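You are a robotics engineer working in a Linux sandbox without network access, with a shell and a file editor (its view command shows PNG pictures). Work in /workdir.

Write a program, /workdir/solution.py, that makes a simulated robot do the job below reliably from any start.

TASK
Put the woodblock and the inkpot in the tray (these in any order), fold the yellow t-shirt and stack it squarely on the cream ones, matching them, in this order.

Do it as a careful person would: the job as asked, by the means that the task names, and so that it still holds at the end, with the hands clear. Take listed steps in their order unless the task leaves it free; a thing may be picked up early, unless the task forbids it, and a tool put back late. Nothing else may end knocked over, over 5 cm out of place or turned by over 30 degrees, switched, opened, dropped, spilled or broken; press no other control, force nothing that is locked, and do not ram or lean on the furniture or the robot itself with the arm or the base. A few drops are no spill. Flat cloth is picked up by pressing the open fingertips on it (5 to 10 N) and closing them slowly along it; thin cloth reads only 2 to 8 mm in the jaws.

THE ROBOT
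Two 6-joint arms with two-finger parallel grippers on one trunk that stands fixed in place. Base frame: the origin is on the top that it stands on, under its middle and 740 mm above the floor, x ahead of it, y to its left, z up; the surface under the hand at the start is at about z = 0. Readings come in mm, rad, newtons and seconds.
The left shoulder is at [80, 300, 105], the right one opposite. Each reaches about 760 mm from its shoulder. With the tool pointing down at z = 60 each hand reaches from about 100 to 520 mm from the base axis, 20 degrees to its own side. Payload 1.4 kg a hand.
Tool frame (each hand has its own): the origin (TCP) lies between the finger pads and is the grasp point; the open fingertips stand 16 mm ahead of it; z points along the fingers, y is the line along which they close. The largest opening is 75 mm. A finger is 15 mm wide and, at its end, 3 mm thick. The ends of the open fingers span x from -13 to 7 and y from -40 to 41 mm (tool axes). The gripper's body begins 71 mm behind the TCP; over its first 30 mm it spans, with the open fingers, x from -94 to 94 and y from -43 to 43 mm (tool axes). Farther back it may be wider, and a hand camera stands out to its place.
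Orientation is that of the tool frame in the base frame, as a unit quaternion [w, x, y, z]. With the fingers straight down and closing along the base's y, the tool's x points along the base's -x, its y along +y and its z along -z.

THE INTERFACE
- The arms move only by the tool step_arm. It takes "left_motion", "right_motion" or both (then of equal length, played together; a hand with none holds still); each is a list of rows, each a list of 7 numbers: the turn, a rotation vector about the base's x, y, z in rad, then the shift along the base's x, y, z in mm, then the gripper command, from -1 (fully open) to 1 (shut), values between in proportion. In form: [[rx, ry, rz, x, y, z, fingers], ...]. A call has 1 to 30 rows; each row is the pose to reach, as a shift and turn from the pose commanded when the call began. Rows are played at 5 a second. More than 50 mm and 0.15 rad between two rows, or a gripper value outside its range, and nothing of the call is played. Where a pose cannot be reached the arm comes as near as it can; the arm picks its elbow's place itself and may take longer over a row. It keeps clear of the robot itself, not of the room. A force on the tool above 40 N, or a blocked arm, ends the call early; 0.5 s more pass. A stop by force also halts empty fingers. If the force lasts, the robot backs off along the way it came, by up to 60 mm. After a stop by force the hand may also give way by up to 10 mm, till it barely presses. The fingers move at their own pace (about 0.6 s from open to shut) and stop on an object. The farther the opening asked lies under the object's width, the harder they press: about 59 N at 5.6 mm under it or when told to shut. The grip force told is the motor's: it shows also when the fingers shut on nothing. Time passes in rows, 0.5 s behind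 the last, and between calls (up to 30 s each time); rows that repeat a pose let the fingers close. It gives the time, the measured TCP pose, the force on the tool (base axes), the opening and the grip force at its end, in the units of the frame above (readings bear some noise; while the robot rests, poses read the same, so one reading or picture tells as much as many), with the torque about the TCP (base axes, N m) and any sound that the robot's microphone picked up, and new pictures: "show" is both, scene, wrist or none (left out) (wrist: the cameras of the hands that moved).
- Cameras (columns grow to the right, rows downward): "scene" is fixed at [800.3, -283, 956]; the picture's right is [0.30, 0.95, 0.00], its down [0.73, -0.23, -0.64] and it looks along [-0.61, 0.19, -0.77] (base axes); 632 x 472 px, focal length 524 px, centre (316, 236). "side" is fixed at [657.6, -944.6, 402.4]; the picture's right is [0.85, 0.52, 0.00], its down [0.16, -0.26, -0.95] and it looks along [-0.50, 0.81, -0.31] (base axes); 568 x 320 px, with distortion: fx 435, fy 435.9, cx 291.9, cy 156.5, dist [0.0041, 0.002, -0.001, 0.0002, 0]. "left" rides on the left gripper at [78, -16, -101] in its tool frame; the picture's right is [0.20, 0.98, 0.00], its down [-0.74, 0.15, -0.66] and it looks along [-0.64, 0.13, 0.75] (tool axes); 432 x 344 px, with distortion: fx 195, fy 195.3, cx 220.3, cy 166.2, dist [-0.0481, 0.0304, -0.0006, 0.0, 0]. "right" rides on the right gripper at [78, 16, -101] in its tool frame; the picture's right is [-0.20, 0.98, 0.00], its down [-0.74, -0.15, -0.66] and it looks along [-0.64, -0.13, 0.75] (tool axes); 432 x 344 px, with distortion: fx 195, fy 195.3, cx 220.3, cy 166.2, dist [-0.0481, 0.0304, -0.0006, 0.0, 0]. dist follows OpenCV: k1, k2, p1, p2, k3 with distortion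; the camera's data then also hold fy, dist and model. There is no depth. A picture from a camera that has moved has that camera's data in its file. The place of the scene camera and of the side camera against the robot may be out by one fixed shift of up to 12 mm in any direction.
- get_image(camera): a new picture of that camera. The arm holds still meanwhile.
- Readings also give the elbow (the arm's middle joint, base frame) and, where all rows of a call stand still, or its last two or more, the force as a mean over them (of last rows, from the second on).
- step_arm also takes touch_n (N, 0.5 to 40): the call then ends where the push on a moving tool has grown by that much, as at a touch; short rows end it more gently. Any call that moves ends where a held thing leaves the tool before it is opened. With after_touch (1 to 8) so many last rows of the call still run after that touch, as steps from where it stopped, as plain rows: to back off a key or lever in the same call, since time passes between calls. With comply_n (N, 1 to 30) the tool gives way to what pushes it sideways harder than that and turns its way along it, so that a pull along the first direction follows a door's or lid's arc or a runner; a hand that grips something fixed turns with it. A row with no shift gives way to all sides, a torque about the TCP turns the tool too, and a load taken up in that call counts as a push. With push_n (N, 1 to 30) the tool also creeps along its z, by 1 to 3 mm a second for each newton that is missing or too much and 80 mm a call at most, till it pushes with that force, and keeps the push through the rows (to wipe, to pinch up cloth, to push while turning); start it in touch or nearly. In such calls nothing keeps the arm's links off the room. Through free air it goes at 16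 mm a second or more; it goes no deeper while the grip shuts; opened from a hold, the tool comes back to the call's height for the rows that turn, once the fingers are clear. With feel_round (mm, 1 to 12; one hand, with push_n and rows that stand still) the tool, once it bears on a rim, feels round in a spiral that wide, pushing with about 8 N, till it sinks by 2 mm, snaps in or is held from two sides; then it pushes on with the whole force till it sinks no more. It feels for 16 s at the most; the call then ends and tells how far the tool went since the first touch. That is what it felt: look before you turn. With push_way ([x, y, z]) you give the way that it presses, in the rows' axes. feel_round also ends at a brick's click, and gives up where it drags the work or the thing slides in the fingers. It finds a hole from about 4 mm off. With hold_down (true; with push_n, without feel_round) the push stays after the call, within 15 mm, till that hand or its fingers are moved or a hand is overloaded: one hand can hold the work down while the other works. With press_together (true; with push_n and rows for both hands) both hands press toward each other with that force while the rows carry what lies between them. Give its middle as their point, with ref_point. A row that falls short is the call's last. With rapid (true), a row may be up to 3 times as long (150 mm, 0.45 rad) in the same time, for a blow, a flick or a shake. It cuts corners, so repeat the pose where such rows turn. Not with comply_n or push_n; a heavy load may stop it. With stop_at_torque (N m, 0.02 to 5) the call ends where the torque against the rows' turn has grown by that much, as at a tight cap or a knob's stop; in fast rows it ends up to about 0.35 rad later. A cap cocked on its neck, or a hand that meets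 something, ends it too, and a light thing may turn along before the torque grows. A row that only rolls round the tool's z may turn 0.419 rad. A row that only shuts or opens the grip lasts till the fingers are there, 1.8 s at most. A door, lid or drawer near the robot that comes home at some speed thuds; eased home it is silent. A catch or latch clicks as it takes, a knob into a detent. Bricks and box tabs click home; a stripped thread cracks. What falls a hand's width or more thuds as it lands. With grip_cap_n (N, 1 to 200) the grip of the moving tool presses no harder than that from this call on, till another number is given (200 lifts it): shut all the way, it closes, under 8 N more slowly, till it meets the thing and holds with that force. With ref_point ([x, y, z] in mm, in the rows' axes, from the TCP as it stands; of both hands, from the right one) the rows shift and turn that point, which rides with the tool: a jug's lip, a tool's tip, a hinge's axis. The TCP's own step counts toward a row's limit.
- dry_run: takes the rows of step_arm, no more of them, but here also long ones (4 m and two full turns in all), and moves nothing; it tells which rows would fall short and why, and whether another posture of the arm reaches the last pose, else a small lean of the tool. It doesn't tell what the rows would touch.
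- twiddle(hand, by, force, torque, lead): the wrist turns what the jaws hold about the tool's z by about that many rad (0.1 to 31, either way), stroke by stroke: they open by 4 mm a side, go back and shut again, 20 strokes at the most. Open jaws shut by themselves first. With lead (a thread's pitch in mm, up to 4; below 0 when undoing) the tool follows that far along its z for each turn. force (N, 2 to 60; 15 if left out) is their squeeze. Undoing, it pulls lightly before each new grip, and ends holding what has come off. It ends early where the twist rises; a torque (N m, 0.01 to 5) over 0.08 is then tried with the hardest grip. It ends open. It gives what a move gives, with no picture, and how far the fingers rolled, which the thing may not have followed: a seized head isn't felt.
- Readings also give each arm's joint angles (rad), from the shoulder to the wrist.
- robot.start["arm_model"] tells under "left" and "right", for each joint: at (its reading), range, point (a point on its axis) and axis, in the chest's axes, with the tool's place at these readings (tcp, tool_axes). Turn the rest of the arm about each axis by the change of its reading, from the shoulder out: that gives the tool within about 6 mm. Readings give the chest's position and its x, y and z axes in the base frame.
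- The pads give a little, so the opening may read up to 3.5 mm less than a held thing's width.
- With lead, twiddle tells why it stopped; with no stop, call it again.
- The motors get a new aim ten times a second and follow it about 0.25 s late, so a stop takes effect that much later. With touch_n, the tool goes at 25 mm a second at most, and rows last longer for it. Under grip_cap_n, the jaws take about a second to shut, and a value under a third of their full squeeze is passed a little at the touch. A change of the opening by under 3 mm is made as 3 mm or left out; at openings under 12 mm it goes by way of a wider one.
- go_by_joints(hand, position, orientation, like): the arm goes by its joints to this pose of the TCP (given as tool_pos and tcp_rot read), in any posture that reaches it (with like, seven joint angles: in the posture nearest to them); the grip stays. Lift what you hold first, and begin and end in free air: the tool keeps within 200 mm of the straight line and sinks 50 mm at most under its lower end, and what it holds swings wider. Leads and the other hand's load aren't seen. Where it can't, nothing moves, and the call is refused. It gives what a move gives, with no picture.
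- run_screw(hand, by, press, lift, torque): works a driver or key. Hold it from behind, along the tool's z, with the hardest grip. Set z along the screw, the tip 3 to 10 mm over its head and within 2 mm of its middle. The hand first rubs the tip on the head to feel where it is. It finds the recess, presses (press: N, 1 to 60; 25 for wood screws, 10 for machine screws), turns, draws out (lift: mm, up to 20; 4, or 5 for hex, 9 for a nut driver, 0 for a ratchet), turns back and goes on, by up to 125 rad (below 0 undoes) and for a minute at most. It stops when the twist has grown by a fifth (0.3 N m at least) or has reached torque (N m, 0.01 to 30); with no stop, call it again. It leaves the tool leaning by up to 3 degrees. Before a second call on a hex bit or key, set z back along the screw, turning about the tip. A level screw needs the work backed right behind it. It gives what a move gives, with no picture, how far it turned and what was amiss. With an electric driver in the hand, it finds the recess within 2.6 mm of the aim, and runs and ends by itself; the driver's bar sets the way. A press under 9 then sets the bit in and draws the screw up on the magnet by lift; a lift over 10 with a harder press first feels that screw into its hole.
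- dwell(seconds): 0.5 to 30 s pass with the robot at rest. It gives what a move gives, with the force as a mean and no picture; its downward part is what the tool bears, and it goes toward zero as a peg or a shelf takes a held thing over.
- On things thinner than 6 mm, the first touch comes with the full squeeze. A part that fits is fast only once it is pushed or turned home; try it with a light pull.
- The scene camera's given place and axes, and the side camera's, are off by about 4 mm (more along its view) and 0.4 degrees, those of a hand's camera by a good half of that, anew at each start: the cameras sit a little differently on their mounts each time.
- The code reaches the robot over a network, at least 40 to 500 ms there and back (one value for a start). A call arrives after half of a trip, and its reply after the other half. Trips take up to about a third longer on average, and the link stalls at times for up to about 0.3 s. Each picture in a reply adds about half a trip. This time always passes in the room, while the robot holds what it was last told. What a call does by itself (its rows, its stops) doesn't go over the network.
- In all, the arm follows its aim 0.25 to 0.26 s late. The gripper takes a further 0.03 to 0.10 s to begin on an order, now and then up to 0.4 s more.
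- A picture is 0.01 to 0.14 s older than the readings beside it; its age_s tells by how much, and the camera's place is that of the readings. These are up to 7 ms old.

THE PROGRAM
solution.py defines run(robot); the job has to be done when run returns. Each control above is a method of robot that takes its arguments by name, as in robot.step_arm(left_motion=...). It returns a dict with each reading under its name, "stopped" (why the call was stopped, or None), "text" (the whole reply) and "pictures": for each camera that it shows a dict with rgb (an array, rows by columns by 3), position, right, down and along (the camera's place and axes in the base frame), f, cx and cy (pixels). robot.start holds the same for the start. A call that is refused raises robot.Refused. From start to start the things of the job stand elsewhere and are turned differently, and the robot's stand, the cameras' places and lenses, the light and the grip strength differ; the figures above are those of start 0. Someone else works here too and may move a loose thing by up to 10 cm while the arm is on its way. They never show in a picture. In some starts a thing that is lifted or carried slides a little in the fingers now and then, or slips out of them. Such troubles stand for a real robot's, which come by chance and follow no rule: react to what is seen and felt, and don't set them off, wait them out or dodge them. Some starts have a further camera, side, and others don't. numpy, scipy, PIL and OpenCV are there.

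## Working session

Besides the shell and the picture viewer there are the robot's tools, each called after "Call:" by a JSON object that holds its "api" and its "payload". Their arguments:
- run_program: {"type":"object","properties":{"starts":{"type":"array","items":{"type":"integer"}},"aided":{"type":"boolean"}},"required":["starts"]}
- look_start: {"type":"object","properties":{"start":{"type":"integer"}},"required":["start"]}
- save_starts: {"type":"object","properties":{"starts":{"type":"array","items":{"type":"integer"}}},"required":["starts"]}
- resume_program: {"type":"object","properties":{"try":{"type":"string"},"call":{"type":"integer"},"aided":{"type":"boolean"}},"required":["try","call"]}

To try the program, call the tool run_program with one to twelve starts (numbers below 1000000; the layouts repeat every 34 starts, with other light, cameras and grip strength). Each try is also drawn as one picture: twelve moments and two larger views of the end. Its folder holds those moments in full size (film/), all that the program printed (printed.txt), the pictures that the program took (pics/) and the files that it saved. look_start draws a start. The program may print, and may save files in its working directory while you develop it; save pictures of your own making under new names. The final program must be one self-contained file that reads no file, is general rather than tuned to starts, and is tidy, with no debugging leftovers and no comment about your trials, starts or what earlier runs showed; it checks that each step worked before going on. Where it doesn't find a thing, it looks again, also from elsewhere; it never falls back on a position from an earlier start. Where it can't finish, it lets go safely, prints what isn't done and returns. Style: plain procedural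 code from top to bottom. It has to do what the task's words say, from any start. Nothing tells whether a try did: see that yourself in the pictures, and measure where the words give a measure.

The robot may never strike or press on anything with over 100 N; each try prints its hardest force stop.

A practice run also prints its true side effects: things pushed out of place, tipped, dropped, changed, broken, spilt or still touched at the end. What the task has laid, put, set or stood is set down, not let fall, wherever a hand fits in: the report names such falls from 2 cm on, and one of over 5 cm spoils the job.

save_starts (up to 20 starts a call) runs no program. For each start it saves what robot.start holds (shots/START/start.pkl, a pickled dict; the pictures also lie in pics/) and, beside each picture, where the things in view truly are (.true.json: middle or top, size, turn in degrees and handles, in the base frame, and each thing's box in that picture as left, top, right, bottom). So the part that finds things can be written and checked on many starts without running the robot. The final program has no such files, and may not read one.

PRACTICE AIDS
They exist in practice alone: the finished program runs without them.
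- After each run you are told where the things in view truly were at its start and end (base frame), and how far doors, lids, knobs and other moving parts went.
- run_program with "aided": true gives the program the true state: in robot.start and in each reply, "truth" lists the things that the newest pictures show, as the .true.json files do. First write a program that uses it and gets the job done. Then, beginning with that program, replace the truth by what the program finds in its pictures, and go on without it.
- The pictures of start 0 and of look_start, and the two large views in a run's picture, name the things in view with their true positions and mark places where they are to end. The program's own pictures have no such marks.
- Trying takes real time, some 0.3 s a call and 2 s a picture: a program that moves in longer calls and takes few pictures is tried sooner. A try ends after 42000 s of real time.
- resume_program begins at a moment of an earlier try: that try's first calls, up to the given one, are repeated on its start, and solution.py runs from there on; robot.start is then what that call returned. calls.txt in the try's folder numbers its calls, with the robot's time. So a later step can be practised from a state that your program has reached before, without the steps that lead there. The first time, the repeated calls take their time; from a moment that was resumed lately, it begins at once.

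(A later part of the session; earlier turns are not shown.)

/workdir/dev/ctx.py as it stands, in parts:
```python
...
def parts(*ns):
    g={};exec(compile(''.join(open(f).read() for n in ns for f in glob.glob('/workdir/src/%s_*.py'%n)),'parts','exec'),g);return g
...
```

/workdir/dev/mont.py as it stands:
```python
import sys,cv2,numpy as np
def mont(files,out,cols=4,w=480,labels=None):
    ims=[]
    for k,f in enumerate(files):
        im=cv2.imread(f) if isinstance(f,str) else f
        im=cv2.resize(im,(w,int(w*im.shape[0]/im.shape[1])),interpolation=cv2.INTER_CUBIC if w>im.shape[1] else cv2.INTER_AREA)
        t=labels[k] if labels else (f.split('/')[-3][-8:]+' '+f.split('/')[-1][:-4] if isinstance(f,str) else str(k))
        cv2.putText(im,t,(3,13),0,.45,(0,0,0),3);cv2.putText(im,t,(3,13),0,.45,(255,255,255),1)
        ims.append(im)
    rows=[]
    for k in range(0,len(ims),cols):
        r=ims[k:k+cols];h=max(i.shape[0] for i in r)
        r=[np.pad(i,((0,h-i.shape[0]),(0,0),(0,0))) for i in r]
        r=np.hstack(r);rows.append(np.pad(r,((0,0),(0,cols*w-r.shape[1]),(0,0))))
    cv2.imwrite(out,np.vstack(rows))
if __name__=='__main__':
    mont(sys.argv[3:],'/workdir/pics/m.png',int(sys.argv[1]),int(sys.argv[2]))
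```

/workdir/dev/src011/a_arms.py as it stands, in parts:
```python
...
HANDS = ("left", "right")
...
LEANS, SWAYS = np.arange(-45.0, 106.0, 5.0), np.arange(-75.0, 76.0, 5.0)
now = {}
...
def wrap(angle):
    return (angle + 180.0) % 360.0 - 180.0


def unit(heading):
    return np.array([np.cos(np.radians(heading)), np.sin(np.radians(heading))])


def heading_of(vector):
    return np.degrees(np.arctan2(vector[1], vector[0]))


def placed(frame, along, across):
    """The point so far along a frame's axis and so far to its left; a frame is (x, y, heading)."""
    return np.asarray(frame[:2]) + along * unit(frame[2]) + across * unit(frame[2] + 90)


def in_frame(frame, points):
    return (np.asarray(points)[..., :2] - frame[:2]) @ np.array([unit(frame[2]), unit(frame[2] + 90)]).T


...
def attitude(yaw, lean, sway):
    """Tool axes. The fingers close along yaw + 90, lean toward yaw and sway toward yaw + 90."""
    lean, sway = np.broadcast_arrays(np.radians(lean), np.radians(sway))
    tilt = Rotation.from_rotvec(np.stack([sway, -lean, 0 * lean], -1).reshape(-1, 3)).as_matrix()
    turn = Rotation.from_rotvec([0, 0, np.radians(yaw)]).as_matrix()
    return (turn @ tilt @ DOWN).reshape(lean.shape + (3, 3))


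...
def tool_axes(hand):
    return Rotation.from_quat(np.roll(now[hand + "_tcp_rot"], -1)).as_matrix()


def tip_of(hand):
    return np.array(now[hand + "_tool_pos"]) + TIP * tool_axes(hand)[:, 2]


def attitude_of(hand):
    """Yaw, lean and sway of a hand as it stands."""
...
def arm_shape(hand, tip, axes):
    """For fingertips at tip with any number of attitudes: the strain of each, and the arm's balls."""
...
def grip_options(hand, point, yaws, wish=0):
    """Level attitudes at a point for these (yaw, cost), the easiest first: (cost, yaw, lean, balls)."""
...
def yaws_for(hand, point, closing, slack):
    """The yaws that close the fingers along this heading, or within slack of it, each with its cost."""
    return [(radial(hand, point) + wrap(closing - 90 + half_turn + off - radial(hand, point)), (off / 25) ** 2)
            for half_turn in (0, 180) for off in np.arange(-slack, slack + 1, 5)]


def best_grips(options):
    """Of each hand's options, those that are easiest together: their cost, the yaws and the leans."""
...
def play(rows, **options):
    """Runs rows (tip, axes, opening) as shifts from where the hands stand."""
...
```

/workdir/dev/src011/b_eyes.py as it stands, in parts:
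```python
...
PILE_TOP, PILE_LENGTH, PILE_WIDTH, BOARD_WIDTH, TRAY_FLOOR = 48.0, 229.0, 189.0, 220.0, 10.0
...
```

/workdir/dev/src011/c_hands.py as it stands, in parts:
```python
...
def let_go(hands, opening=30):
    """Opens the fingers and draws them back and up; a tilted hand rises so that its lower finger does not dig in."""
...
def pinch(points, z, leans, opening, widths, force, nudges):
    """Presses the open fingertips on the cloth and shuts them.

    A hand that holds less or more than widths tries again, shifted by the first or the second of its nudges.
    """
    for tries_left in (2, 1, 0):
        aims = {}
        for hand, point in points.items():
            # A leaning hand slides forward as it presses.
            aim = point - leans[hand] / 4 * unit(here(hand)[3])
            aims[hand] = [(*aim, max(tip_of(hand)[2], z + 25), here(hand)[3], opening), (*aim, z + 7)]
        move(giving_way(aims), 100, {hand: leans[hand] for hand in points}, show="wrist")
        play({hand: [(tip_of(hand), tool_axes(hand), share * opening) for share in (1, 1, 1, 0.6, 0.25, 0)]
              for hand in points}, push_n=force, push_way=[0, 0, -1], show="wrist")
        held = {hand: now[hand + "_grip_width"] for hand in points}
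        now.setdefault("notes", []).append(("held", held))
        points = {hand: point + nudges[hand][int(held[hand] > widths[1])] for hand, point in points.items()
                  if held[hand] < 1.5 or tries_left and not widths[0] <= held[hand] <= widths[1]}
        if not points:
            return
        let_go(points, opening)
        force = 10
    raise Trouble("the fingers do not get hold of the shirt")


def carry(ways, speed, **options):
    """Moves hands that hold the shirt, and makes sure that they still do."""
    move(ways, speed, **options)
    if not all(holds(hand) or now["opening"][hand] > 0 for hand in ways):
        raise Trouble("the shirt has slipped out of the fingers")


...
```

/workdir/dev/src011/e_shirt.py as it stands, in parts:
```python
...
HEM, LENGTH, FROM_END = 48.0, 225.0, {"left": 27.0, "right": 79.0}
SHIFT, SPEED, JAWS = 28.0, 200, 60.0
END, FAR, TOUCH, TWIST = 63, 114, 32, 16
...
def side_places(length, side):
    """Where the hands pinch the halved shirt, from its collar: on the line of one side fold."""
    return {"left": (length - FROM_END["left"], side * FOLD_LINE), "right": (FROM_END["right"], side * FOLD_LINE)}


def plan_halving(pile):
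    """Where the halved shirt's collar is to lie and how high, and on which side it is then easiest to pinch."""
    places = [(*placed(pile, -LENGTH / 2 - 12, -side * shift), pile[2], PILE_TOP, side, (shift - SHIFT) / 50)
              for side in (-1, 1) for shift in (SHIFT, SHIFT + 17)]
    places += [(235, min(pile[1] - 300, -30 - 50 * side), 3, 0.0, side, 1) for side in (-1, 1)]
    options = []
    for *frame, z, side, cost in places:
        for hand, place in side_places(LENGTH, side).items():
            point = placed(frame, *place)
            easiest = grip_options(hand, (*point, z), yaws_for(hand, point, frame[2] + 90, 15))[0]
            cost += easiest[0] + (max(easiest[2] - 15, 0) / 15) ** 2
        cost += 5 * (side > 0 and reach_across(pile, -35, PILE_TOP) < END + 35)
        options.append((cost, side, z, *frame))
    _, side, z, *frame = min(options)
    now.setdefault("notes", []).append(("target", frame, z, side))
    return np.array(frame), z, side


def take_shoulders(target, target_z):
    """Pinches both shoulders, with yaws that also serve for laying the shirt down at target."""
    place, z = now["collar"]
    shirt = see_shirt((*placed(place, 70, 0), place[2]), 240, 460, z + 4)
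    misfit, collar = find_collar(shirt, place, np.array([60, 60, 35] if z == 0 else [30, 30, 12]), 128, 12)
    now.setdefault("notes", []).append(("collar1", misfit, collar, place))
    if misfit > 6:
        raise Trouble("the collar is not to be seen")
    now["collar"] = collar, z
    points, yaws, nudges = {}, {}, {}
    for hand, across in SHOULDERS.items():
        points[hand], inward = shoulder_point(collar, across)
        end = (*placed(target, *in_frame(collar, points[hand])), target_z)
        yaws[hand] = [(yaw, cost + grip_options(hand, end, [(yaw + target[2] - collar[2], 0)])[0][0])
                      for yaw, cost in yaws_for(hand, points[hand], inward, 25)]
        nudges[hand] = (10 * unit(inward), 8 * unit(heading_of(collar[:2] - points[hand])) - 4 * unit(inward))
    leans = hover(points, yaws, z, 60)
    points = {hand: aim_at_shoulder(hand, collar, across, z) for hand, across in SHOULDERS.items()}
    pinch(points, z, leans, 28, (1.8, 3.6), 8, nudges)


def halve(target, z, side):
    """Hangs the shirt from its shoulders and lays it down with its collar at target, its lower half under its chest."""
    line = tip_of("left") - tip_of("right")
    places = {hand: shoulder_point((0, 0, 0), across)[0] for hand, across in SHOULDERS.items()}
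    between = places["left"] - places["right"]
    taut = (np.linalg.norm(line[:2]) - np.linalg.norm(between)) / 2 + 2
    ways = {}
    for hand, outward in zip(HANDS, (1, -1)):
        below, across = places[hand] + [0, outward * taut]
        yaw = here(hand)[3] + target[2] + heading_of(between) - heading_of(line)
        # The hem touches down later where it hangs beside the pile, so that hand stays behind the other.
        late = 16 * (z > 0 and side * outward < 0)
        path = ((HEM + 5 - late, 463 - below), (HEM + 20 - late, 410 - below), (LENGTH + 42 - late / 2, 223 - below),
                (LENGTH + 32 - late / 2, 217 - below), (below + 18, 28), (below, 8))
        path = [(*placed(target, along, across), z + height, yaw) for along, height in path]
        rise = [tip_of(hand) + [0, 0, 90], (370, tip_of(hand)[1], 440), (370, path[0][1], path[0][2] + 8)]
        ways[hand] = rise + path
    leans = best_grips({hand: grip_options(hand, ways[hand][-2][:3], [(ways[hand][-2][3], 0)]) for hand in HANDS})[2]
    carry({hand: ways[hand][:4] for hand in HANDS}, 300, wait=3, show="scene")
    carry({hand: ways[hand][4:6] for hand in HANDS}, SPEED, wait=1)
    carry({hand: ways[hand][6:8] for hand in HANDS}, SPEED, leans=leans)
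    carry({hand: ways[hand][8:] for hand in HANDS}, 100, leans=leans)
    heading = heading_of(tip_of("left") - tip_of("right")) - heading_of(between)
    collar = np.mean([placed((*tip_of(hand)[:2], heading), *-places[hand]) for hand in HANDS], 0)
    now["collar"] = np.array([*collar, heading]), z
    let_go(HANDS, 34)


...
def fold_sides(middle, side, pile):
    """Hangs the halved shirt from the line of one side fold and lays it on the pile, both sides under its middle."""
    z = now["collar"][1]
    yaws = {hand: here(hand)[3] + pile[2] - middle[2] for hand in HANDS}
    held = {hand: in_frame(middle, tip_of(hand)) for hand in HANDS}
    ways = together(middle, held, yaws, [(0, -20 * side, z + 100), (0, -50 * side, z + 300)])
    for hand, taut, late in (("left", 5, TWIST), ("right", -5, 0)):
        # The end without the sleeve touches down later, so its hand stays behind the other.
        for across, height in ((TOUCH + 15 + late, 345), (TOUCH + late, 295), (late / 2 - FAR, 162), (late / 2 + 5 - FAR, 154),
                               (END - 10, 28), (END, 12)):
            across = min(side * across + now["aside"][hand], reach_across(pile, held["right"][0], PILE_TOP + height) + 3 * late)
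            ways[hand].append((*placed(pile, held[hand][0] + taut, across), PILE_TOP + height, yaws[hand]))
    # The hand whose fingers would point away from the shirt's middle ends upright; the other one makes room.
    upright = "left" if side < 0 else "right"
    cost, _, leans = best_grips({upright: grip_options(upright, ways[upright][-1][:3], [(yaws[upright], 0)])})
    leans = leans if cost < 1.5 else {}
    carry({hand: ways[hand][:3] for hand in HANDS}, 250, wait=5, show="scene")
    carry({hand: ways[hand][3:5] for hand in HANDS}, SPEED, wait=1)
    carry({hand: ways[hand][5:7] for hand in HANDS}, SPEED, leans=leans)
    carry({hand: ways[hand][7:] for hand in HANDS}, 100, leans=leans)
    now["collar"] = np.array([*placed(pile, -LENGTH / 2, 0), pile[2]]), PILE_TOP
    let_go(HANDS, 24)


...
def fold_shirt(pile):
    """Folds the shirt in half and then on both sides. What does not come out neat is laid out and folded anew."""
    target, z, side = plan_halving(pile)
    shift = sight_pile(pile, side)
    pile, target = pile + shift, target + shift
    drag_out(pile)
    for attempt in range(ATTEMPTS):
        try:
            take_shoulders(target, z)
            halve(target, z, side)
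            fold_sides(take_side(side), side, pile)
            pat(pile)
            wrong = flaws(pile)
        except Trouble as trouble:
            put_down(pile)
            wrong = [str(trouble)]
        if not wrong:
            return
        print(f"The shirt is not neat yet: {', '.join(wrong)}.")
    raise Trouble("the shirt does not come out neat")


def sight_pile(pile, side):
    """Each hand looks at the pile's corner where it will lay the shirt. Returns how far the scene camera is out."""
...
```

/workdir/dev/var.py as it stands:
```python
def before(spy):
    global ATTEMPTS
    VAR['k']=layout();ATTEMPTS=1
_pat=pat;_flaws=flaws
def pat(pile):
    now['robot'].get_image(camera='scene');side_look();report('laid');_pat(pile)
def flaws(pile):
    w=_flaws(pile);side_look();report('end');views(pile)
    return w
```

View /workdir/pics/m.png

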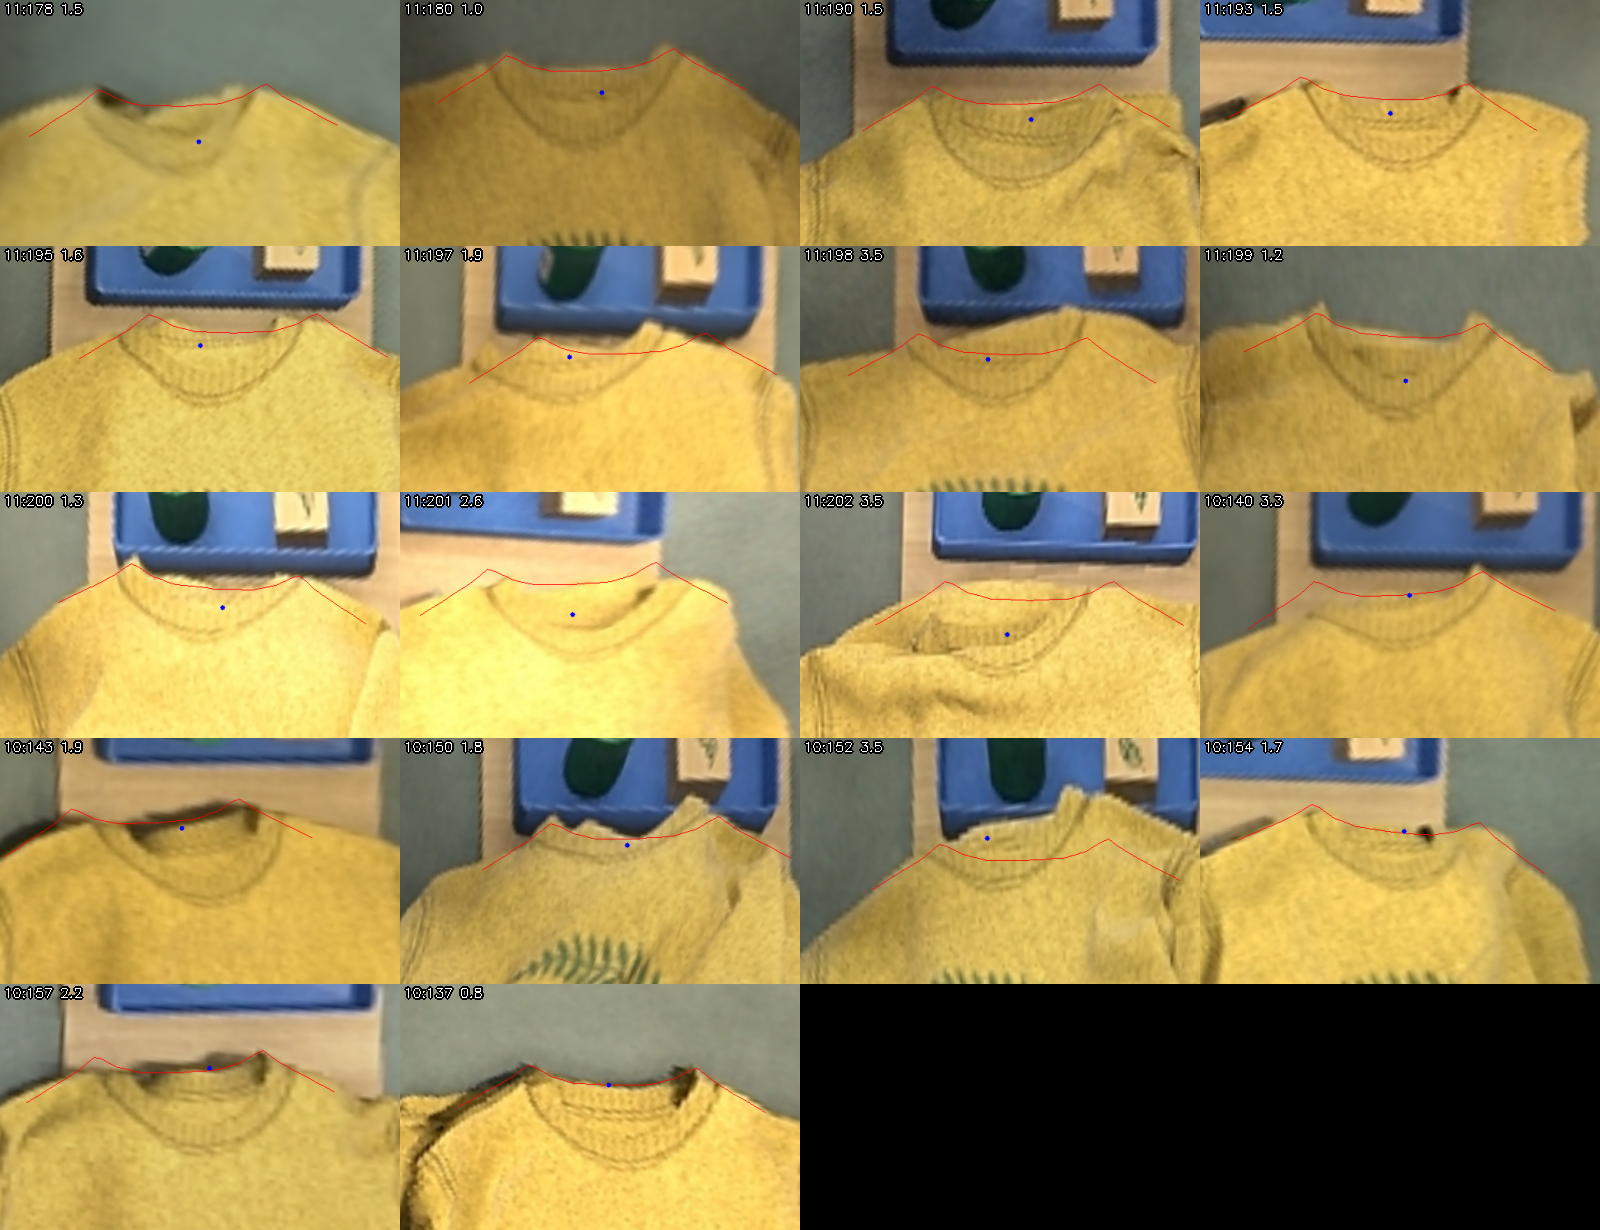

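```bash
cd /workdir && python3 - <<'E'
import re
p='src/e_shirt.py';s=open(p).read()
a=s.index('def plan_halving');b=s.index('def take_shoulders')
s=s[:a]+'''def halved_place(pile, side):
    """Where the halved shirt's collar is to lie: so that the line of the side fold on that side is well on the pile."""
    return np.array([*placed(pile, -LENGTH / 2 - 12, -side * SHIFT), pile[2]])


def easier_side(pile):
    """The side (+1 left, -1 right) on which the hands most easily take the halved shirt and set it down again."""
    costs = {-1: 0.0, 1: 0.0}
    for side in costs:
        spots = [(hand, placed(halved_place(pile, side), *place)) for hand, place in side_places(LENGTH, side).items()]
        for hand, point in spots + [spots[side > 0]]:
            cost, _, lean, _ = grip_options(hand, (*point, PILE_TOP), yaws_for(hand, point, pile[2] + 90, 15))[0]
            costs[side] += cost + (max(lean - 15, 0) / 15) ** 2
    now.setdefault("notes", []).append(("costs", costs))
    return min(costs, key=costs.get)


'''+s[b:]
s=s.replace("SHIFT, SPEED, JAWS = 28.0, 200, 60.0","SHIFT, SPEED, JAWS = 42.0, 200, 60.0")
s=s.replace('def take_shoulders(target, target_z):','def take_shoulders(target):').replace("end = (*placed(target, *in_frame(collar, points[hand])), target_z)","end = (*placed(target, *in_frame(collar, points[hand])), PILE_TOP)")
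s=s.replace("nudges[hand] = (10 * unit(inward),","nudges[hand] = (7 * unit(inward),").replace("28, (1.8, 3.6), 8, nudges)","28, (1.1, 3.6), 8, nudges)")
s=s.replace("def halve(target, z, side):","def halve(target, side):")
a=s.index("        late = 16 * (z > 0");b=s.index('    heading = heading_of(tip_of("left") - tip_of("right")) - heading_of(between)')
s=s[:a]+'''        late = 24 * (side * outward < 0)
        # The hem is dragged a little as it touches down, so that it trails flat behind.
        path = ((-5 - late, 490 - below), (-5 - late, 430 - below), (78 - late, 394 - below), (190 - late, 322 - below),
                (LENGTH + 38 - late / 2, 223 - below), (LENGTH + 28 - late / 2, 217 - below), (below + 18, 28), (below, 8))
        path = [(*placed(target, along, across), PILE_TOP + height, yaw) for along, height in path]
        ways[hand] = [tip_of(hand) + [0, 0, 90], (370, tip_of(hand)[1], 440), (340, path[0][1], path[0][2])] + path
    leans = best_grips({hand: grip_options(hand, ways[hand][-2][:3], [(ways[hand][-2][3], 0)]) for hand in HANDS})[2]
    carry({hand: ways[hand][:4] for hand in HANDS}, 300, wait=3, show="scene")
    carry({hand: ways[hand][4:8] for hand in HANDS}, SPEED, wait=1, show="scene")
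    carry({hand: ways[hand][8:10] for hand in HANDS}, SPEED, leans=leans)
    carry({hand: ways[hand][10:] for hand in HANDS}, 100, leans=leans)
'''+s[b:]
s=s.replace('''    now["collar"] = np.array([*collar, heading]), z
    let_go(HANDS, 34)''','''    now["collar"] = np.array([*collar, heading]), PILE_TOP
    let_go(HANDS, 34)''')
s=s.replace("((TOUCH + 15 + late, 345), (TOUCH + late, 295)","((TOUCH + 20 + late, 372), (TOUCH + late, 295)")
s=s.replace('''    target, z, side = plan_halving(pile)
    shift = sight_pile(pile, side)
    pile, target = pile + shift, target + shift
''','''    side = easier_side(pile)
    pile = pile + sight_pile(pile, side)
    target = halved_place(pile, side)
    now.setdefault("notes", []).append(("target", target, PILE_TOP, side))
''').replace("take_shoulders(target, z)","take_shoulders(target)").replace("halve(target, z, side)","halve(target, side)")
s=s.replace('carry({hand: ways[hand][3:5] for hand in HANDS}, SPEED, wait=1)','carry({hand: ways[hand][3:5] for hand in HANDS}, SPEED, wait=1, show="scene")')
open(p,'w').write(s)
p='src/c_hands.py';s=open(p).read()
s=s.replace('''        held = {hand: now[hand + "_grip_width"] for hand in points}
''','''        if now["stopped"]:
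            play({hand: [(tip_of(hand), tool_axes(hand), 0)] for hand in points})
        held = {hand: now[hand + "_grip_width"] for hand in points}
''').replace("if held[hand] < 1.5 or","if held[hand] < 1.1 or")
open(p,'w').write(s)
E
dev/build.sh dev/spy.py dev/piles.py dev/var.py; sed -n 120,175p dev/sim.py
S='SET="find_collar=lambda s,g,d,h,b:(1,g);inside_edge=lambda s,p,i,n,d:p;flaws=lambda p:[]"'; time N="costs target" NOCLOTH=1 dev/pair.sh "$S" "8 10 29 1 19 11" "$S" "23 24 5 0 17 6"
```

```text
1134 solution.py
        if 0:
            cloth.flat((0,0),0);X[:,0]=np.minimum(X[:,0],500-X[:,0]);X[:,:2]+=s.c['right'][0][:2]+[-50,135]
        elif not CLOTH and s.dragged and len(M)==2 and seq['right'][0][2]<1 and s.c['right'][2]>15:
            a,b=[s.c[h][0] for h in HS];ang=np.arctan2(*(a-b)[1::-1])-np.pi/2;cloth.flat((0,0),0);X[:,0]=np.minimum(X[:,0],460-X[:,0])-48;X[:,1]=np.clip(X[:,1],-190,190);X[:,:3]=X[:,:3]@Rz(ang).T+(a+b)/2*[1,1,0]+[0,0,50*(a[2]>50)]
        s.t+=n*.2+.8
        return s.rep({'both':['scene',*M],'scene':['scene'],'wrist':list(M),'none':[]}[show],text)
if __name__=='__main__':
    from mont import mont
    src=open('/workdir/solution.py').read();os.makedirs('/tmp/fk%d'%os.getpid(),exist_ok=True);os.chdir('/tmp/fk%d'%os.getpid());ims=[];labs=[]
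    for i in map(int,sys.argv[1:]):
        g={};exec(compile(src,'solution.py','exec'),g);exec(os.environ.get('SET',''),g);f=Sim(i,g);t=time.time()
        if os.environ.get('Q'): g['print']=lambda *a,**k:print(*a) if str(a[0])[:4] in('TROU','Stop') else None
        g['run'](f);p=f.T['cream1']
        print('start',i,'time',round(f.t,1),'calls',f.n,'cpu',round(time.time()-t,1),f.worst,lab.fmt(lab.judge(p['centre'],p['yaw']-90)) if CLOTH and np.median(X[:,2])>45 and np.ptp(X[:,0])<400 and np.linalg.norm(X[:,:2].mean(0)-p['centre'][:2])<80 else '')
        if os.environ.get('L'): [print(e['tag'],np.array(e['r'].get('left_tool_pos',0)).round(),np.array(e['r'].get('right_tool_pos',0)).round(),e['strain'] and {h:max(v) for h,v in e['strain'].items()},e.get('notes')) for e in g['LOG'] if any(t in e['tag'] for t in os.environ['L'].split())]
        if os.environ.get('N'): print(*[n for e in g['LOG'] for n in e.get('notes',[]) if n[0] in os.environ['N'].split()])
        print('   strain',{(e['tag'],h[0]):max(v) for e in g.get('LOG',[]) for h,v in (e['strain'] or {}).items() if max(v)>2.5})
        for tg,im in f.ims:
            if any(t in tg for t in os.environ.get('TAGS','.').split()) and im is not None: ims.append(im);labs.append('%d %s'%(i,tg[:22]))
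        if CLOTH: lab.shot('end','t',330);ims.append(lab.IMS[-1]);labs.append('end');k=-len(ims)%COLS;ims+=[0*ims[-1]]*k;labs+=['']*k
    if CLOTH: mont(ims,os.environ.get('OUT','/workdir/pics/m.png'),COLS,int(os.environ.get('W',240)),labs)
    os.system('rm -rf /tmp/fk%d'%os.getpid())
start 8 time 126.5 calls 58 cpu 14.3 {('drag_out.clear_view', 'right', 'jump'): 0.71, ('take_side.hover', 'right', 'jump'): 0.64, ('fold_sides.let_go', 'gap'): 11} 
('costs', {-1: 5.645935072299918, 1: 119.05304148419785}) ('target', array([324.6, 247.3,   0. ]), 48.0, -1)
start 10 time 129.1 calls 58 cpu 13.9 {('drag_out.clear_view', 'right', 'jump'): 0.69} 
('costs', {-1: 5.27889924845379, 1: 109.46182731639439}) ('target', array([300. , 257.5,   7. ]), 48.0, -1)
start 29 time 128.9 calls 58 cpu 13.6 {('drag_out.clear_view', 'right', 'jump'): 0.71, ('take_side.hover', 'right', 'jump'): 0.63, ('fold_sides.let_go', 'gap'): 11} 
('costs', {-1: 6.4851761489067785, 1: 117.28864349009194}) ('target', array([339.3, 240.2,   0. ]), 48.0, -1)
start 1 time 104.7 calls 46 cpu 11.4 {('take_side.hover', 'right', 'unreach'): -0.17, ('take_side.hover', 'gap'): 11, ('take_side.pinch', 'right', 'unreach'): -0.06, ('take_side.pinch', 'right', 'jump'): 0.68} 
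('costs', {-1: 38.940459837000944, 1: 336.94079067931887}) ('target', array([334.7, 301.3, -20. ]), 48.0, -1)
   strain {('halve.carry', 'r'): 2.7, ('take_side.hover', 'r'): 17.2, ('take_side.pinch', 'r'): 8.4}
start 19 time 105.3 calls 47 cpu 11.5 {} 
('costs', {-1: 3.808814564082196, 1: 71.74518389788966}) ('target', array([284.3, 226.1,   0. ]), 48.0, -1)
start 11 time 113.9 calls 49 cpu 12.8 {('halve.carry', 'left', 'jump'): 0.78, ('halve.carry', 'left', 'unreach'): -0.51} 
('costs', {-1: 0.7213072024372236, 1: 7.043408459043978}) ('target', array([260.5, 134.3,  20. ]), 48.0, -1)
   strain {('halve.carry', 'l'): 83.7}
start 23 time 105.9 calls 47 cpu 12.1 {('take_side.clear_view', 'right', 'jump'): 0.65, ('fold_sides.carry', 'gap'): 12, ('fold_sides.let_go', 'gap'): 7} 
('costs', {-1: 1.5883149339196825, 1: 11.942004344366179}) ('target', array([329.3, 183. , -10. ]), 48.0, -1)
start 24 time 103.9 calls 47 cpu 11.5 {('halve.carry', 'left', 'jump'): 1.21, ('halve.carry', 'left', 'unreach'): -0.22, ('fold_sides.let_go', 'gap'): 14} 
('costs', {-1: 0.8416958021922359, 1: 4.9111967379106325}) ('target', array([263. , 117.1,   7. ]), 48.0, -1)
   strain {('halve.carry', 'l'): 12.2}
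start 5 time 103.9 calls 47 cpu 12.3 {('halve.carry', 'left', 'jump'): 0.64} 
('costs', {-1: 1.6808332478096042, 1: 7.448888284852857}) ('target', array([281.4, 130.4,   0. ]), 48.0, -1)
   strain {('halve.carry', 'l'): 3.0}
start 0 time 105.9 calls 47 cpu 11.4 {} 
('costs', {-1: 0.8076001002330391, 1: 0.6204443340566048}) ('target', array([226.8,   8.1,   0. ]), 48.0, 1)
start 17 time 104.5 calls 47 cpu 10.7 {('halve.carry', 'right', 'jump'): 0.9} 
('costs', {-1: 1.7851474613571807, 1: 0.4460894600112636}) ('target', array([235.3, -39.1,   0. ]), 48.0, 1)
   strain {('halve.carry', 'r'): 2.6}
start 6 time 109.1 calls 49 cpu 12.8 {('halve.carry', 'right', 'unreach'): -0.22, ('halve.carry', 'right', 'jump'): 0.66} 
('costs', {-1: 4.783749385906569, 1: 1.1848047131657224}) ('target', array([221.3, -27.3, -16. ]), 48.0, 1)
   strain {('halve.carry', 'r'): 21.8}
real	1m21.264s
user	2m25.449s
sys	0m3.282s
```

```bash
cd /workdir && cat > /tmp/q5.py <<'E'
import sys;sys.path.insert(0,'/workdir/dev')
from ctx import *
g=parts('a');globals().update({k:v for k,v in g.items() if k[0]!='_'})
np.set_printoptions(precision=1,suppress=True,linewidth=250,legacy='1.25')
for yaw in (65,-115,35):
  for z in (440,470,500):
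    print('left yaw',yaw,'z',z)
    for y in (300,240,180,120):
        o=[]
        for x in (190,220,250,280,310):
            A=attitude(yaw,LEANS[:,None],SWAYS);s,_=arm_shape('left',np.array([x,y,z]),A);c=s+(A[...,1,2]/.7)**2;k=np.unravel_index(c.argmin(),c.shape);o.append('%4.1f(%3d,%3d)'%(c.min(),LEANS[k[0]],SWAYS[k[1]]))
        print('  y',y,*o)
E
python3 /tmp/q5.py; python3 - <<'E'
import sys;sys.path.insert(0,'/workdir/dev')
from ctx import *
g=parts('a');globals().update({k:v for k,v in g.items() if k[0]!='_'})
np.set_printoptions(precision=0,suppress=True,linewidth=250,legacy='1.25')
for i in (190,193,195,197,198,200,201,202):
    L=util.log(11,i);k=[n for n,e in enumerate(L) if e['tag']=='halve.carry' and 'left_tool_pos' in e['r']];o=''
    for n in (k[0]-1,k[0],k[1],k[3]):
        for e in L[:n+1]: now.update({a:b for a,b in e['r'].items() if a!='cams'})
        o+=' | '+' '.join('%s%s'%(tip_of(h)[:2] if n==k[0] else '',np.array(attitude_of(h))) for h in HANDS)
    print(i,o)
E
```

```text
left yaw 65 z 440
  y 300 113.7( 30,-35) 30.4( 40,-50)  0.5( 30,-75)  0.1( 20,-70)  0.0( 25,-60)
  y 240 106.9( 15,-45)  7.1( 20,-60)  0.6(  5,-75)  0.2( 50,-60)  0.0( 25,-60)
  y 180  6.2( -5,-65)  1.2(-25,-75)  0.2( 30,-75)  0.0( 35,-70)  0.0( 35,-75)
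  y 120  1.3(-20,-60)  0.4(  5,-75)  0.0( 25,-75)  0.0( 35,-75)  0.0( 35,-75)
left yaw 65 z 470
  y 300 130.1( 30,-35) 79.9( 35,-45)  0.7( 35,-75)  0.1( 20,-75)  0.0( 30,-60)
  y 240 121.9( 15,-45) 24.5( 20,-60)  0.7( 10,-75)  0.2( 55,-65)  0.0( 30,-60)
  y 180 16.2( -5,-65)  1.2(-20,-75)  0.2( 30,-75)  0.0( 35,-70)  0.0( 35,-75)
  y 120  1.4(-25,-60)  0.4(  5,-75)  0.0( 25,-75)  0.0( 35,-75)  0.0( 35,-75)
left yaw 65 z 500
  y 300 137.1(105,-75) 79.5(105,-75)  0.8( 35,-75)  0.1( 20,-75)  0.0( 25,-70)
  y 240 139.8( 15,-45) 67.3( 20,-60)  0.9( 15,-75)  0.2( 55,-65)  0.1( 40,-65)
  y 180 41.9( -5,-65)  1.4(-10,-75)  0.4( 25,-75)  0.0( 40,-75)  0.0( 35,-75)
  y 120  1.5(-15,-75)  0.5(  0,-75)  0.1( 15,-75)  0.0( 35,-75)  0.0( 35,-75)
left yaw -115 z 440
  y 300 154.0( -5, 35) 58.9(-10, 50)  0.6(-40, 75)  0.1(-45, 60)  0.0(-30, 55)
  y 240 86.9( 15, 50) 13.5( 10, 60)  0.3(-20, 75)  0.0(-35, 75)  0.0(-35, 75)
  y 180  5.7( 30, 60)  0.8( 10, 75)  0.1(-20, 75)  0.0(-35, 75)  0.0(-35, 75)
  y 120  0.7( 15, 75)  0.3(  0, 75)  0.2(-10, 70)  0.0(-35, 75)  0.0(-35, 75)
left yaw -115 z 470
  y 300 171.2( -5, 35) 110.6(-10, 50)  0.6(-40, 75)  0.1(-45, 60)  0.0(-35, 60)
  y 240 121.3( 15, 50) 33.8( 10, 60)  0.7(-10, 75)  0.0(-35, 75)  0.0(-35, 75)
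  y 180  6.4( 35, 60)  1.2( 15, 75)  0.2(-10, 75)  0.0(-35, 75)  0.0(-35, 75)
  y 120  0.8( 20, 75)  0.4(  5, 75)  0.2(-15, 75)  0.0(-35, 75)  0.0(-35, 75)
left yaw -115 z 500
  y 300 176.7(105, 75) 126.1(-10, 50)  0.6(-40, 75)  0.1(-45, 65)  0.0(-35, 60)
  y 240 137.9( 15, 50) 76.2( 10, 60)  1.3( -5, 75)  0.0(-35, 75)  0.0(-35, 75)
  y 180 30.2( 35, 60)  1.5( 20, 75)  0.4(  0, 75)  0.0(-35, 75)  0.0(-35, 75)
  y 120  0.9( 25, 75)  0.6( 10, 75)  0.3( -5, 75)  0.0(-35, 75)  0.0(-35, 75)
left yaw 35 z 440
  y 300 110.6( 45,-20) 14.6( 60,-30)  0.4( 60,-60)  0.1( 50,-50)  0.0( 55,-40)
  y 240 93.8( 35,-40)  5.3( 50,-50)  0.4(105,-60)  0.1(105,-45)  0.0( 55,-40)
  y 180  4.8( 30,-60)  0.9( 55,-65)  0.0( 85,-60)  0.0(100,-70)  0.0(100,-70)
  y 120  0.5( 40,-70)  0.1( 70,-75)  0.0( 80,-60)  0.0( 85,-60)  0.0(100,-70)
left yaw 35 z 470
  y 300 127.2( 45,-20) 43.2( 60,-30)  0.6( 65,-55)  0.1( 55,-60)  0.0( 55,-45)
  y 240 108.5( 35,-40)  6.0( 50,-50)  0.4(105,-60)  0.1(105,-45)  0.0( 60,-40)
  y 180  5.8( 30,-65)  0.8( 65,-75)  0.0(105,-75)  0.0(100,-70)  0.0(100,-70)
  y 120  0.6( 45,-75)  0.1( 70,-75)  0.0( 85,-65)  0.0(100,-70)  0.0(100,-70)
left yaw 35 z 500
  y 300 134.8(100,-75) 49.0(105,-75)  0.6( 65,-55)  0.1( 55,-60)  0.0(105,-75)
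  y 240 117.2(105,-75) 12.4(105,-75)  0.3(105,-55)  0.1(105,-45)  0.0(105,-75)
  y 180 15.2( 30,-65)  0.8( 65,-75)  0.0(105,-70)  0.0(100,-70)  0.0(100,-70)
  y 120  0.6( 45,-75)  0.1( 75,-75)  0.0( 85,-60)  0.0(100,-70)  0.0(100,-70)
190  | [-127.   25.    4.] [-76.   0.   0.] | [290.  64.][-111.  -14.   73.] [ 269. -181.][-62.  20.  64.] | [-113.  -16.   41.] [-64.  21.  31.] | [-113.   -0.    1.] [-63.   0.  -0.]
193  | [45. -1. -2.] [-75.  -0.   2.] | [357. 257.][ 54.  40. -58.] [338.  27.][-66.  10.  72.] | [ 53.  25. -35.] [-67.  14.  46.] | [53. -0.  0.] [-66. -10.   0.]
195  | [-122.   22.    4.] [-76.  -5.   2.] | [307.  84.][-98.  -5.  72.] [ 319. -152.][-54.  15.  63.] | [-99.  -5.  41.] [-54.  15.  36.] | [-100.    0.    0.] [-54.   0.  -0.]
197  | [-118.   33.    3.] [-82.  -0.   1.] | [301.  79.][-92.   6.  71.] [ 283. -149.][-57.  14.  65.] | [-94.   6.  41.] [-57.  15.  30.] | [-94.   6.   1.] [-58.  -0.   1.]
198  | [-129.   26.    3.] [-83.  -5.   2.] | [309. 108.][-114.  -19.   68.] [ 261. -131.][-69.  14.  68.] | [-115.  -10.   41.] [-69.  15.  31.] | [-115.    0.    1.] [-69.  -0.  -0.]
200  | [-127.   26.    2.] [-82.  -5.   2.] | [310.  84.][-113.  -10.   68.] [ 257. -138.][-68.  15.  68.] | [-113.  -10.   41.] [-69.  16.  31.] | [-114.    0.    1.] [-68.  -5.   0.]
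201  | [-126.   27.    3.] [-76.  -5.   2.] | [220. 182.][-86.  36.  71.] [315. -20.][-37.   4.  68.] | [-88.  -5.  31.] [-36.  20.  45.] | [-87.  11.  -0.] [-37.  10.   0.]
202  | [-127.   26.    3.] [-76.  -0.   2.] | [336. 104.][-106.  -19.   67.] [ 317. -137.][-58.  20.  63.] | [-107.  -15.   46.] [-58.  20.  35.] | [-108.    6.    1.] [-58.  -0.   0.]
```

```bash
cd /workdir && cat > /tmp/q6.py <<'E'
import sys;sys.path.insert(0,'/workdir/dev')
from ctx import *
g=parts('a','b','c','e');globals().update({k:v for k,v in g.items() if k[0]!='_'})
np.set_printoptions(precision=1,suppress=True,linewidth=250,legacy='1.25')
def show(fr,z,side):
    o=''
    for hand,place in side_places(225,side).items():
        p=placed(fr,*place);c,yaw,lean,_=grip_options(hand,(*p,z),yaws_for(hand,p,fr[2]+90,15))[0];o+=' %s %s c%.1f off%d lean%d'%(hand[0],p.round(),c,wrap(2*(yaw-fr[2]))/2,lean)
    return o
for h in (-15,-25,-35,-45):
    for x,y in((215,20),(215,-20),(215,-60),(250,-20),(185,-20)):
        fr=np.array([x,y,h]);print(fr,show(fr,0,-1),'ymax',max(placed(fr,*q)[1] for q in((45,140),(150,210),(225,165))).round(),'xmax',max(placed(fr,*q)[0] for q in((150,210),(225,165))).round())
for pile in ((453,205,0),(421,215,8),(463,200,3),(431,231,-18),(431,170,-18),(431,130,-18),(410,190,-5),(410,130,-5),(409,147,13),(433,110,-8),(430,-12,0),(362,-27,-12),(401,40,0)):
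    print(pile,'|'.join(show(halved_place(np.array(pile,float),s),48,s) for s in(-1,1)))
E
python3 /tmp/q6.py
```

```text
[215  20 -15]  l [ 382. -123.] c0.4 off-5 lean25 r [267. -92.] c0.2 off0 lean0 ymax 184.0 xmax 475.0
[215 -20 -15]  l [ 382. -163.] c1.1 off-10 lean30 r [ 267. -132.] c0.1 off0 lean0 ymax 144.0 xmax 475.0
[215 -60 -15]  l [ 382. -203.] c2.5 off-10 lean40 r [ 267. -172.] c0.1 off0 lean0 ymax 104.0 xmax 475.0
[250 -20 -15]  l [ 417. -163.] c1.4 off-10 lean35 r [ 302. -132.] c0.1 off0 lean0 ymax 144.0 xmax 510.0
[185 -20 -15]  l [ 352. -163.] c0.7 off-5 lean30 r [ 237. -132.] c0.2 off0 lean0 ymax 144.0 xmax 445.0
[215  20 -25]  l [ 354. -150.] c0.4 off-5 lean25 r [246. -99.] c0.2 off0 lean0 ymax 147.0 xmax 489.0
[215 -20 -25]  l [ 354. -190.] c1.1 off-5 lean35 r [ 246. -139.] c0.2 off0 lean0 ymax 107.0 xmax 489.0
[215 -60 -25]  l [ 354. -230.] c2.5 off-10 lean40 r [ 246. -179.] c0.2 off0 lean0 ymax 67.0 xmax 489.0
[250 -20 -25]  l [ 389. -190.] c1.4 off-10 lean35 r [ 281. -139.] c0.2 off0 lean0 ymax 107.0 xmax 524.0
[185 -20 -25]  l [ 324. -190.] c0.8 off-4 lean30 r [ 216. -139.] c0.2 off0 lean0 ymax 107.0 xmax 459.0
[215  20 -35]  l [ 323. -171.] c0.4 off-5 lean25 r [ 225. -103.] c0.3 off0 lean0 ymax 109.0 xmax 494.0
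[215 -20 -35]  l [ 323. -211.] c1.1 off0 lean35 r [ 225. -143.] c0.3 off0 lean0 ymax 69.0 xmax 494.0
[215 -60 -35]  l [ 323. -251.] c2.4 off-10 lean40 r [ 225. -183.] c0.2 off0 lean0 ymax 29.0 xmax 494.0
[250 -20 -35]  l [ 358. -211.] c1.3 off-5 lean35 r [ 260. -143.] c0.2 off0 lean0 ymax 69.0 xmax 529.0
[185 -20 -35]  l [ 293. -211.] c0.8 off-5 lean30 r [ 195. -143.] c0.3 off0 lean0 ymax 69.0 xmax 464.0
[215  20 -45]  l [ 288. -187.] c0.3 off0 lean25 r [ 204. -103.] c0.3 off0 lean0 ymax 87.0 xmax 491.0
[215 -20 -45]  l [ 288. -227.] c1.0 off-4 lean30 r [ 204. -143.] c0.3 off0 lean0 ymax 47.0 xmax 491.0
[215 -60 -45]  l [ 288. -267.] c2.3 off-5 lean40 r [ 204. -183.] c0.3 off0 lean0 ymax 7.0 xmax 491.0
[250 -20 -45]  l [ 323. -227.] c1.1 off-4 lean35 r [ 239. -143.] c0.3 off0 lean0 ymax 47.0 xmax 526.0
[185 -20 -45]  l [ 258. -227.] c0.7 off-5 lean30 r [ 174. -143.] c0.3 off0 lean0 ymax 47.0 xmax 461.0
(453, 205, 0)  l [526. 152.] c0.2 off0 lean20 r [408. 152.] c1.1 off10 lean45| l [526. 258.] c0.1 off0 lean15 r [408. 258.] c56.9 off15 lean45
(421, 215, 8)  l [501. 173.] c0.1 off0 lean15 r [383. 156.] c0.8 off5 lean40| l [486. 278.] c0.0 off0 lean10 r [369. 261.] c28.4 off14 lean45
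(463, 200, 3)  l [539. 151.] c0.3 off0 lean25 r [420. 145.] c1.0 off5 lean45| l [534. 257.] c0.2 off0 lean20 r [415. 251.] c45.5 off15 lean45
(431, 231, -18)  l [485. 158.] c0.1 off0 lean10 r [371. 195.] c24.9 off15 lean-30| l [517. 259.] c0.1 off0 lean15 r [404. 295.] c158.1 off15 lean-30
(431, 170, -18)  l [485.  97.] c0.1 off0 lean15 r [371. 134.] c1.3 off10 lean-30| l [517. 198.] c0.1 off0 lean15 r [404. 234.] c75.8 off15 lean-30
(431, 130, -18)  l [485.  57.] c0.2 off0 lean20 r [371.  94.] c0.8 off5 lean-20| l [517. 158.] c0.2 off0 lean20 r [404. 194.] c32.8 off15 lean-30
(410, 190, -5)  l [479. 131.] c0.1 off0 lean15 r [360. 141.] c0.9 off10 lean40| l [488. 236.] c0.0 off0 lean10 r [369. 247.] c43.7 off15 lean45
(410, 130, -5)  l [479.  71.] c0.2 off0 lean20 r [360.  81.] c0.4 off5 lean25| l [488. 176.] c0.1 off0 lean10 r [369. 187.] c1.8 off15 lean45
(409, 147, 13)  l [493. 112.] c0.2 off0 lean20 r [377.  85.] c0.3 off0 lean25| l [469. 215.] c0.0 off0 lean5 r [353. 188.] c0.9 off10 lean40
(433, 110, -8)  l [498.  47.] c0.3 off0 lean25 r [381.  64.] c0.4 off5 lean25| l [513. 152.] c0.2 off0 lean20 r [395. 169.] c1.7 off15 lean45
(430, -12, 0)  l [504. -65.] c0.9 off-10 lean40 r [384. -65.] c0.1 off0 lean5| l [504.  41.] c0.4 off-4 lean25 r [384.  41.] c0.3 off0 lean20
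(362, -27, -12)  l [423. -94.] c0.5 off0 lean35 r [306. -69.] c0.1 off0 lean0| l [445.  10.] c0.2 off0 lean20 r [329.  34.] c0.2 off0 lean10
(401, 40, 0)  l [474. -13.] c0.4 off0 lean30 r [356. -13.] c0.1 off0 lean5| l [474.  93.] c0.1 off0 lean15 r [356.  93.] c0.4 off4 lean25
```

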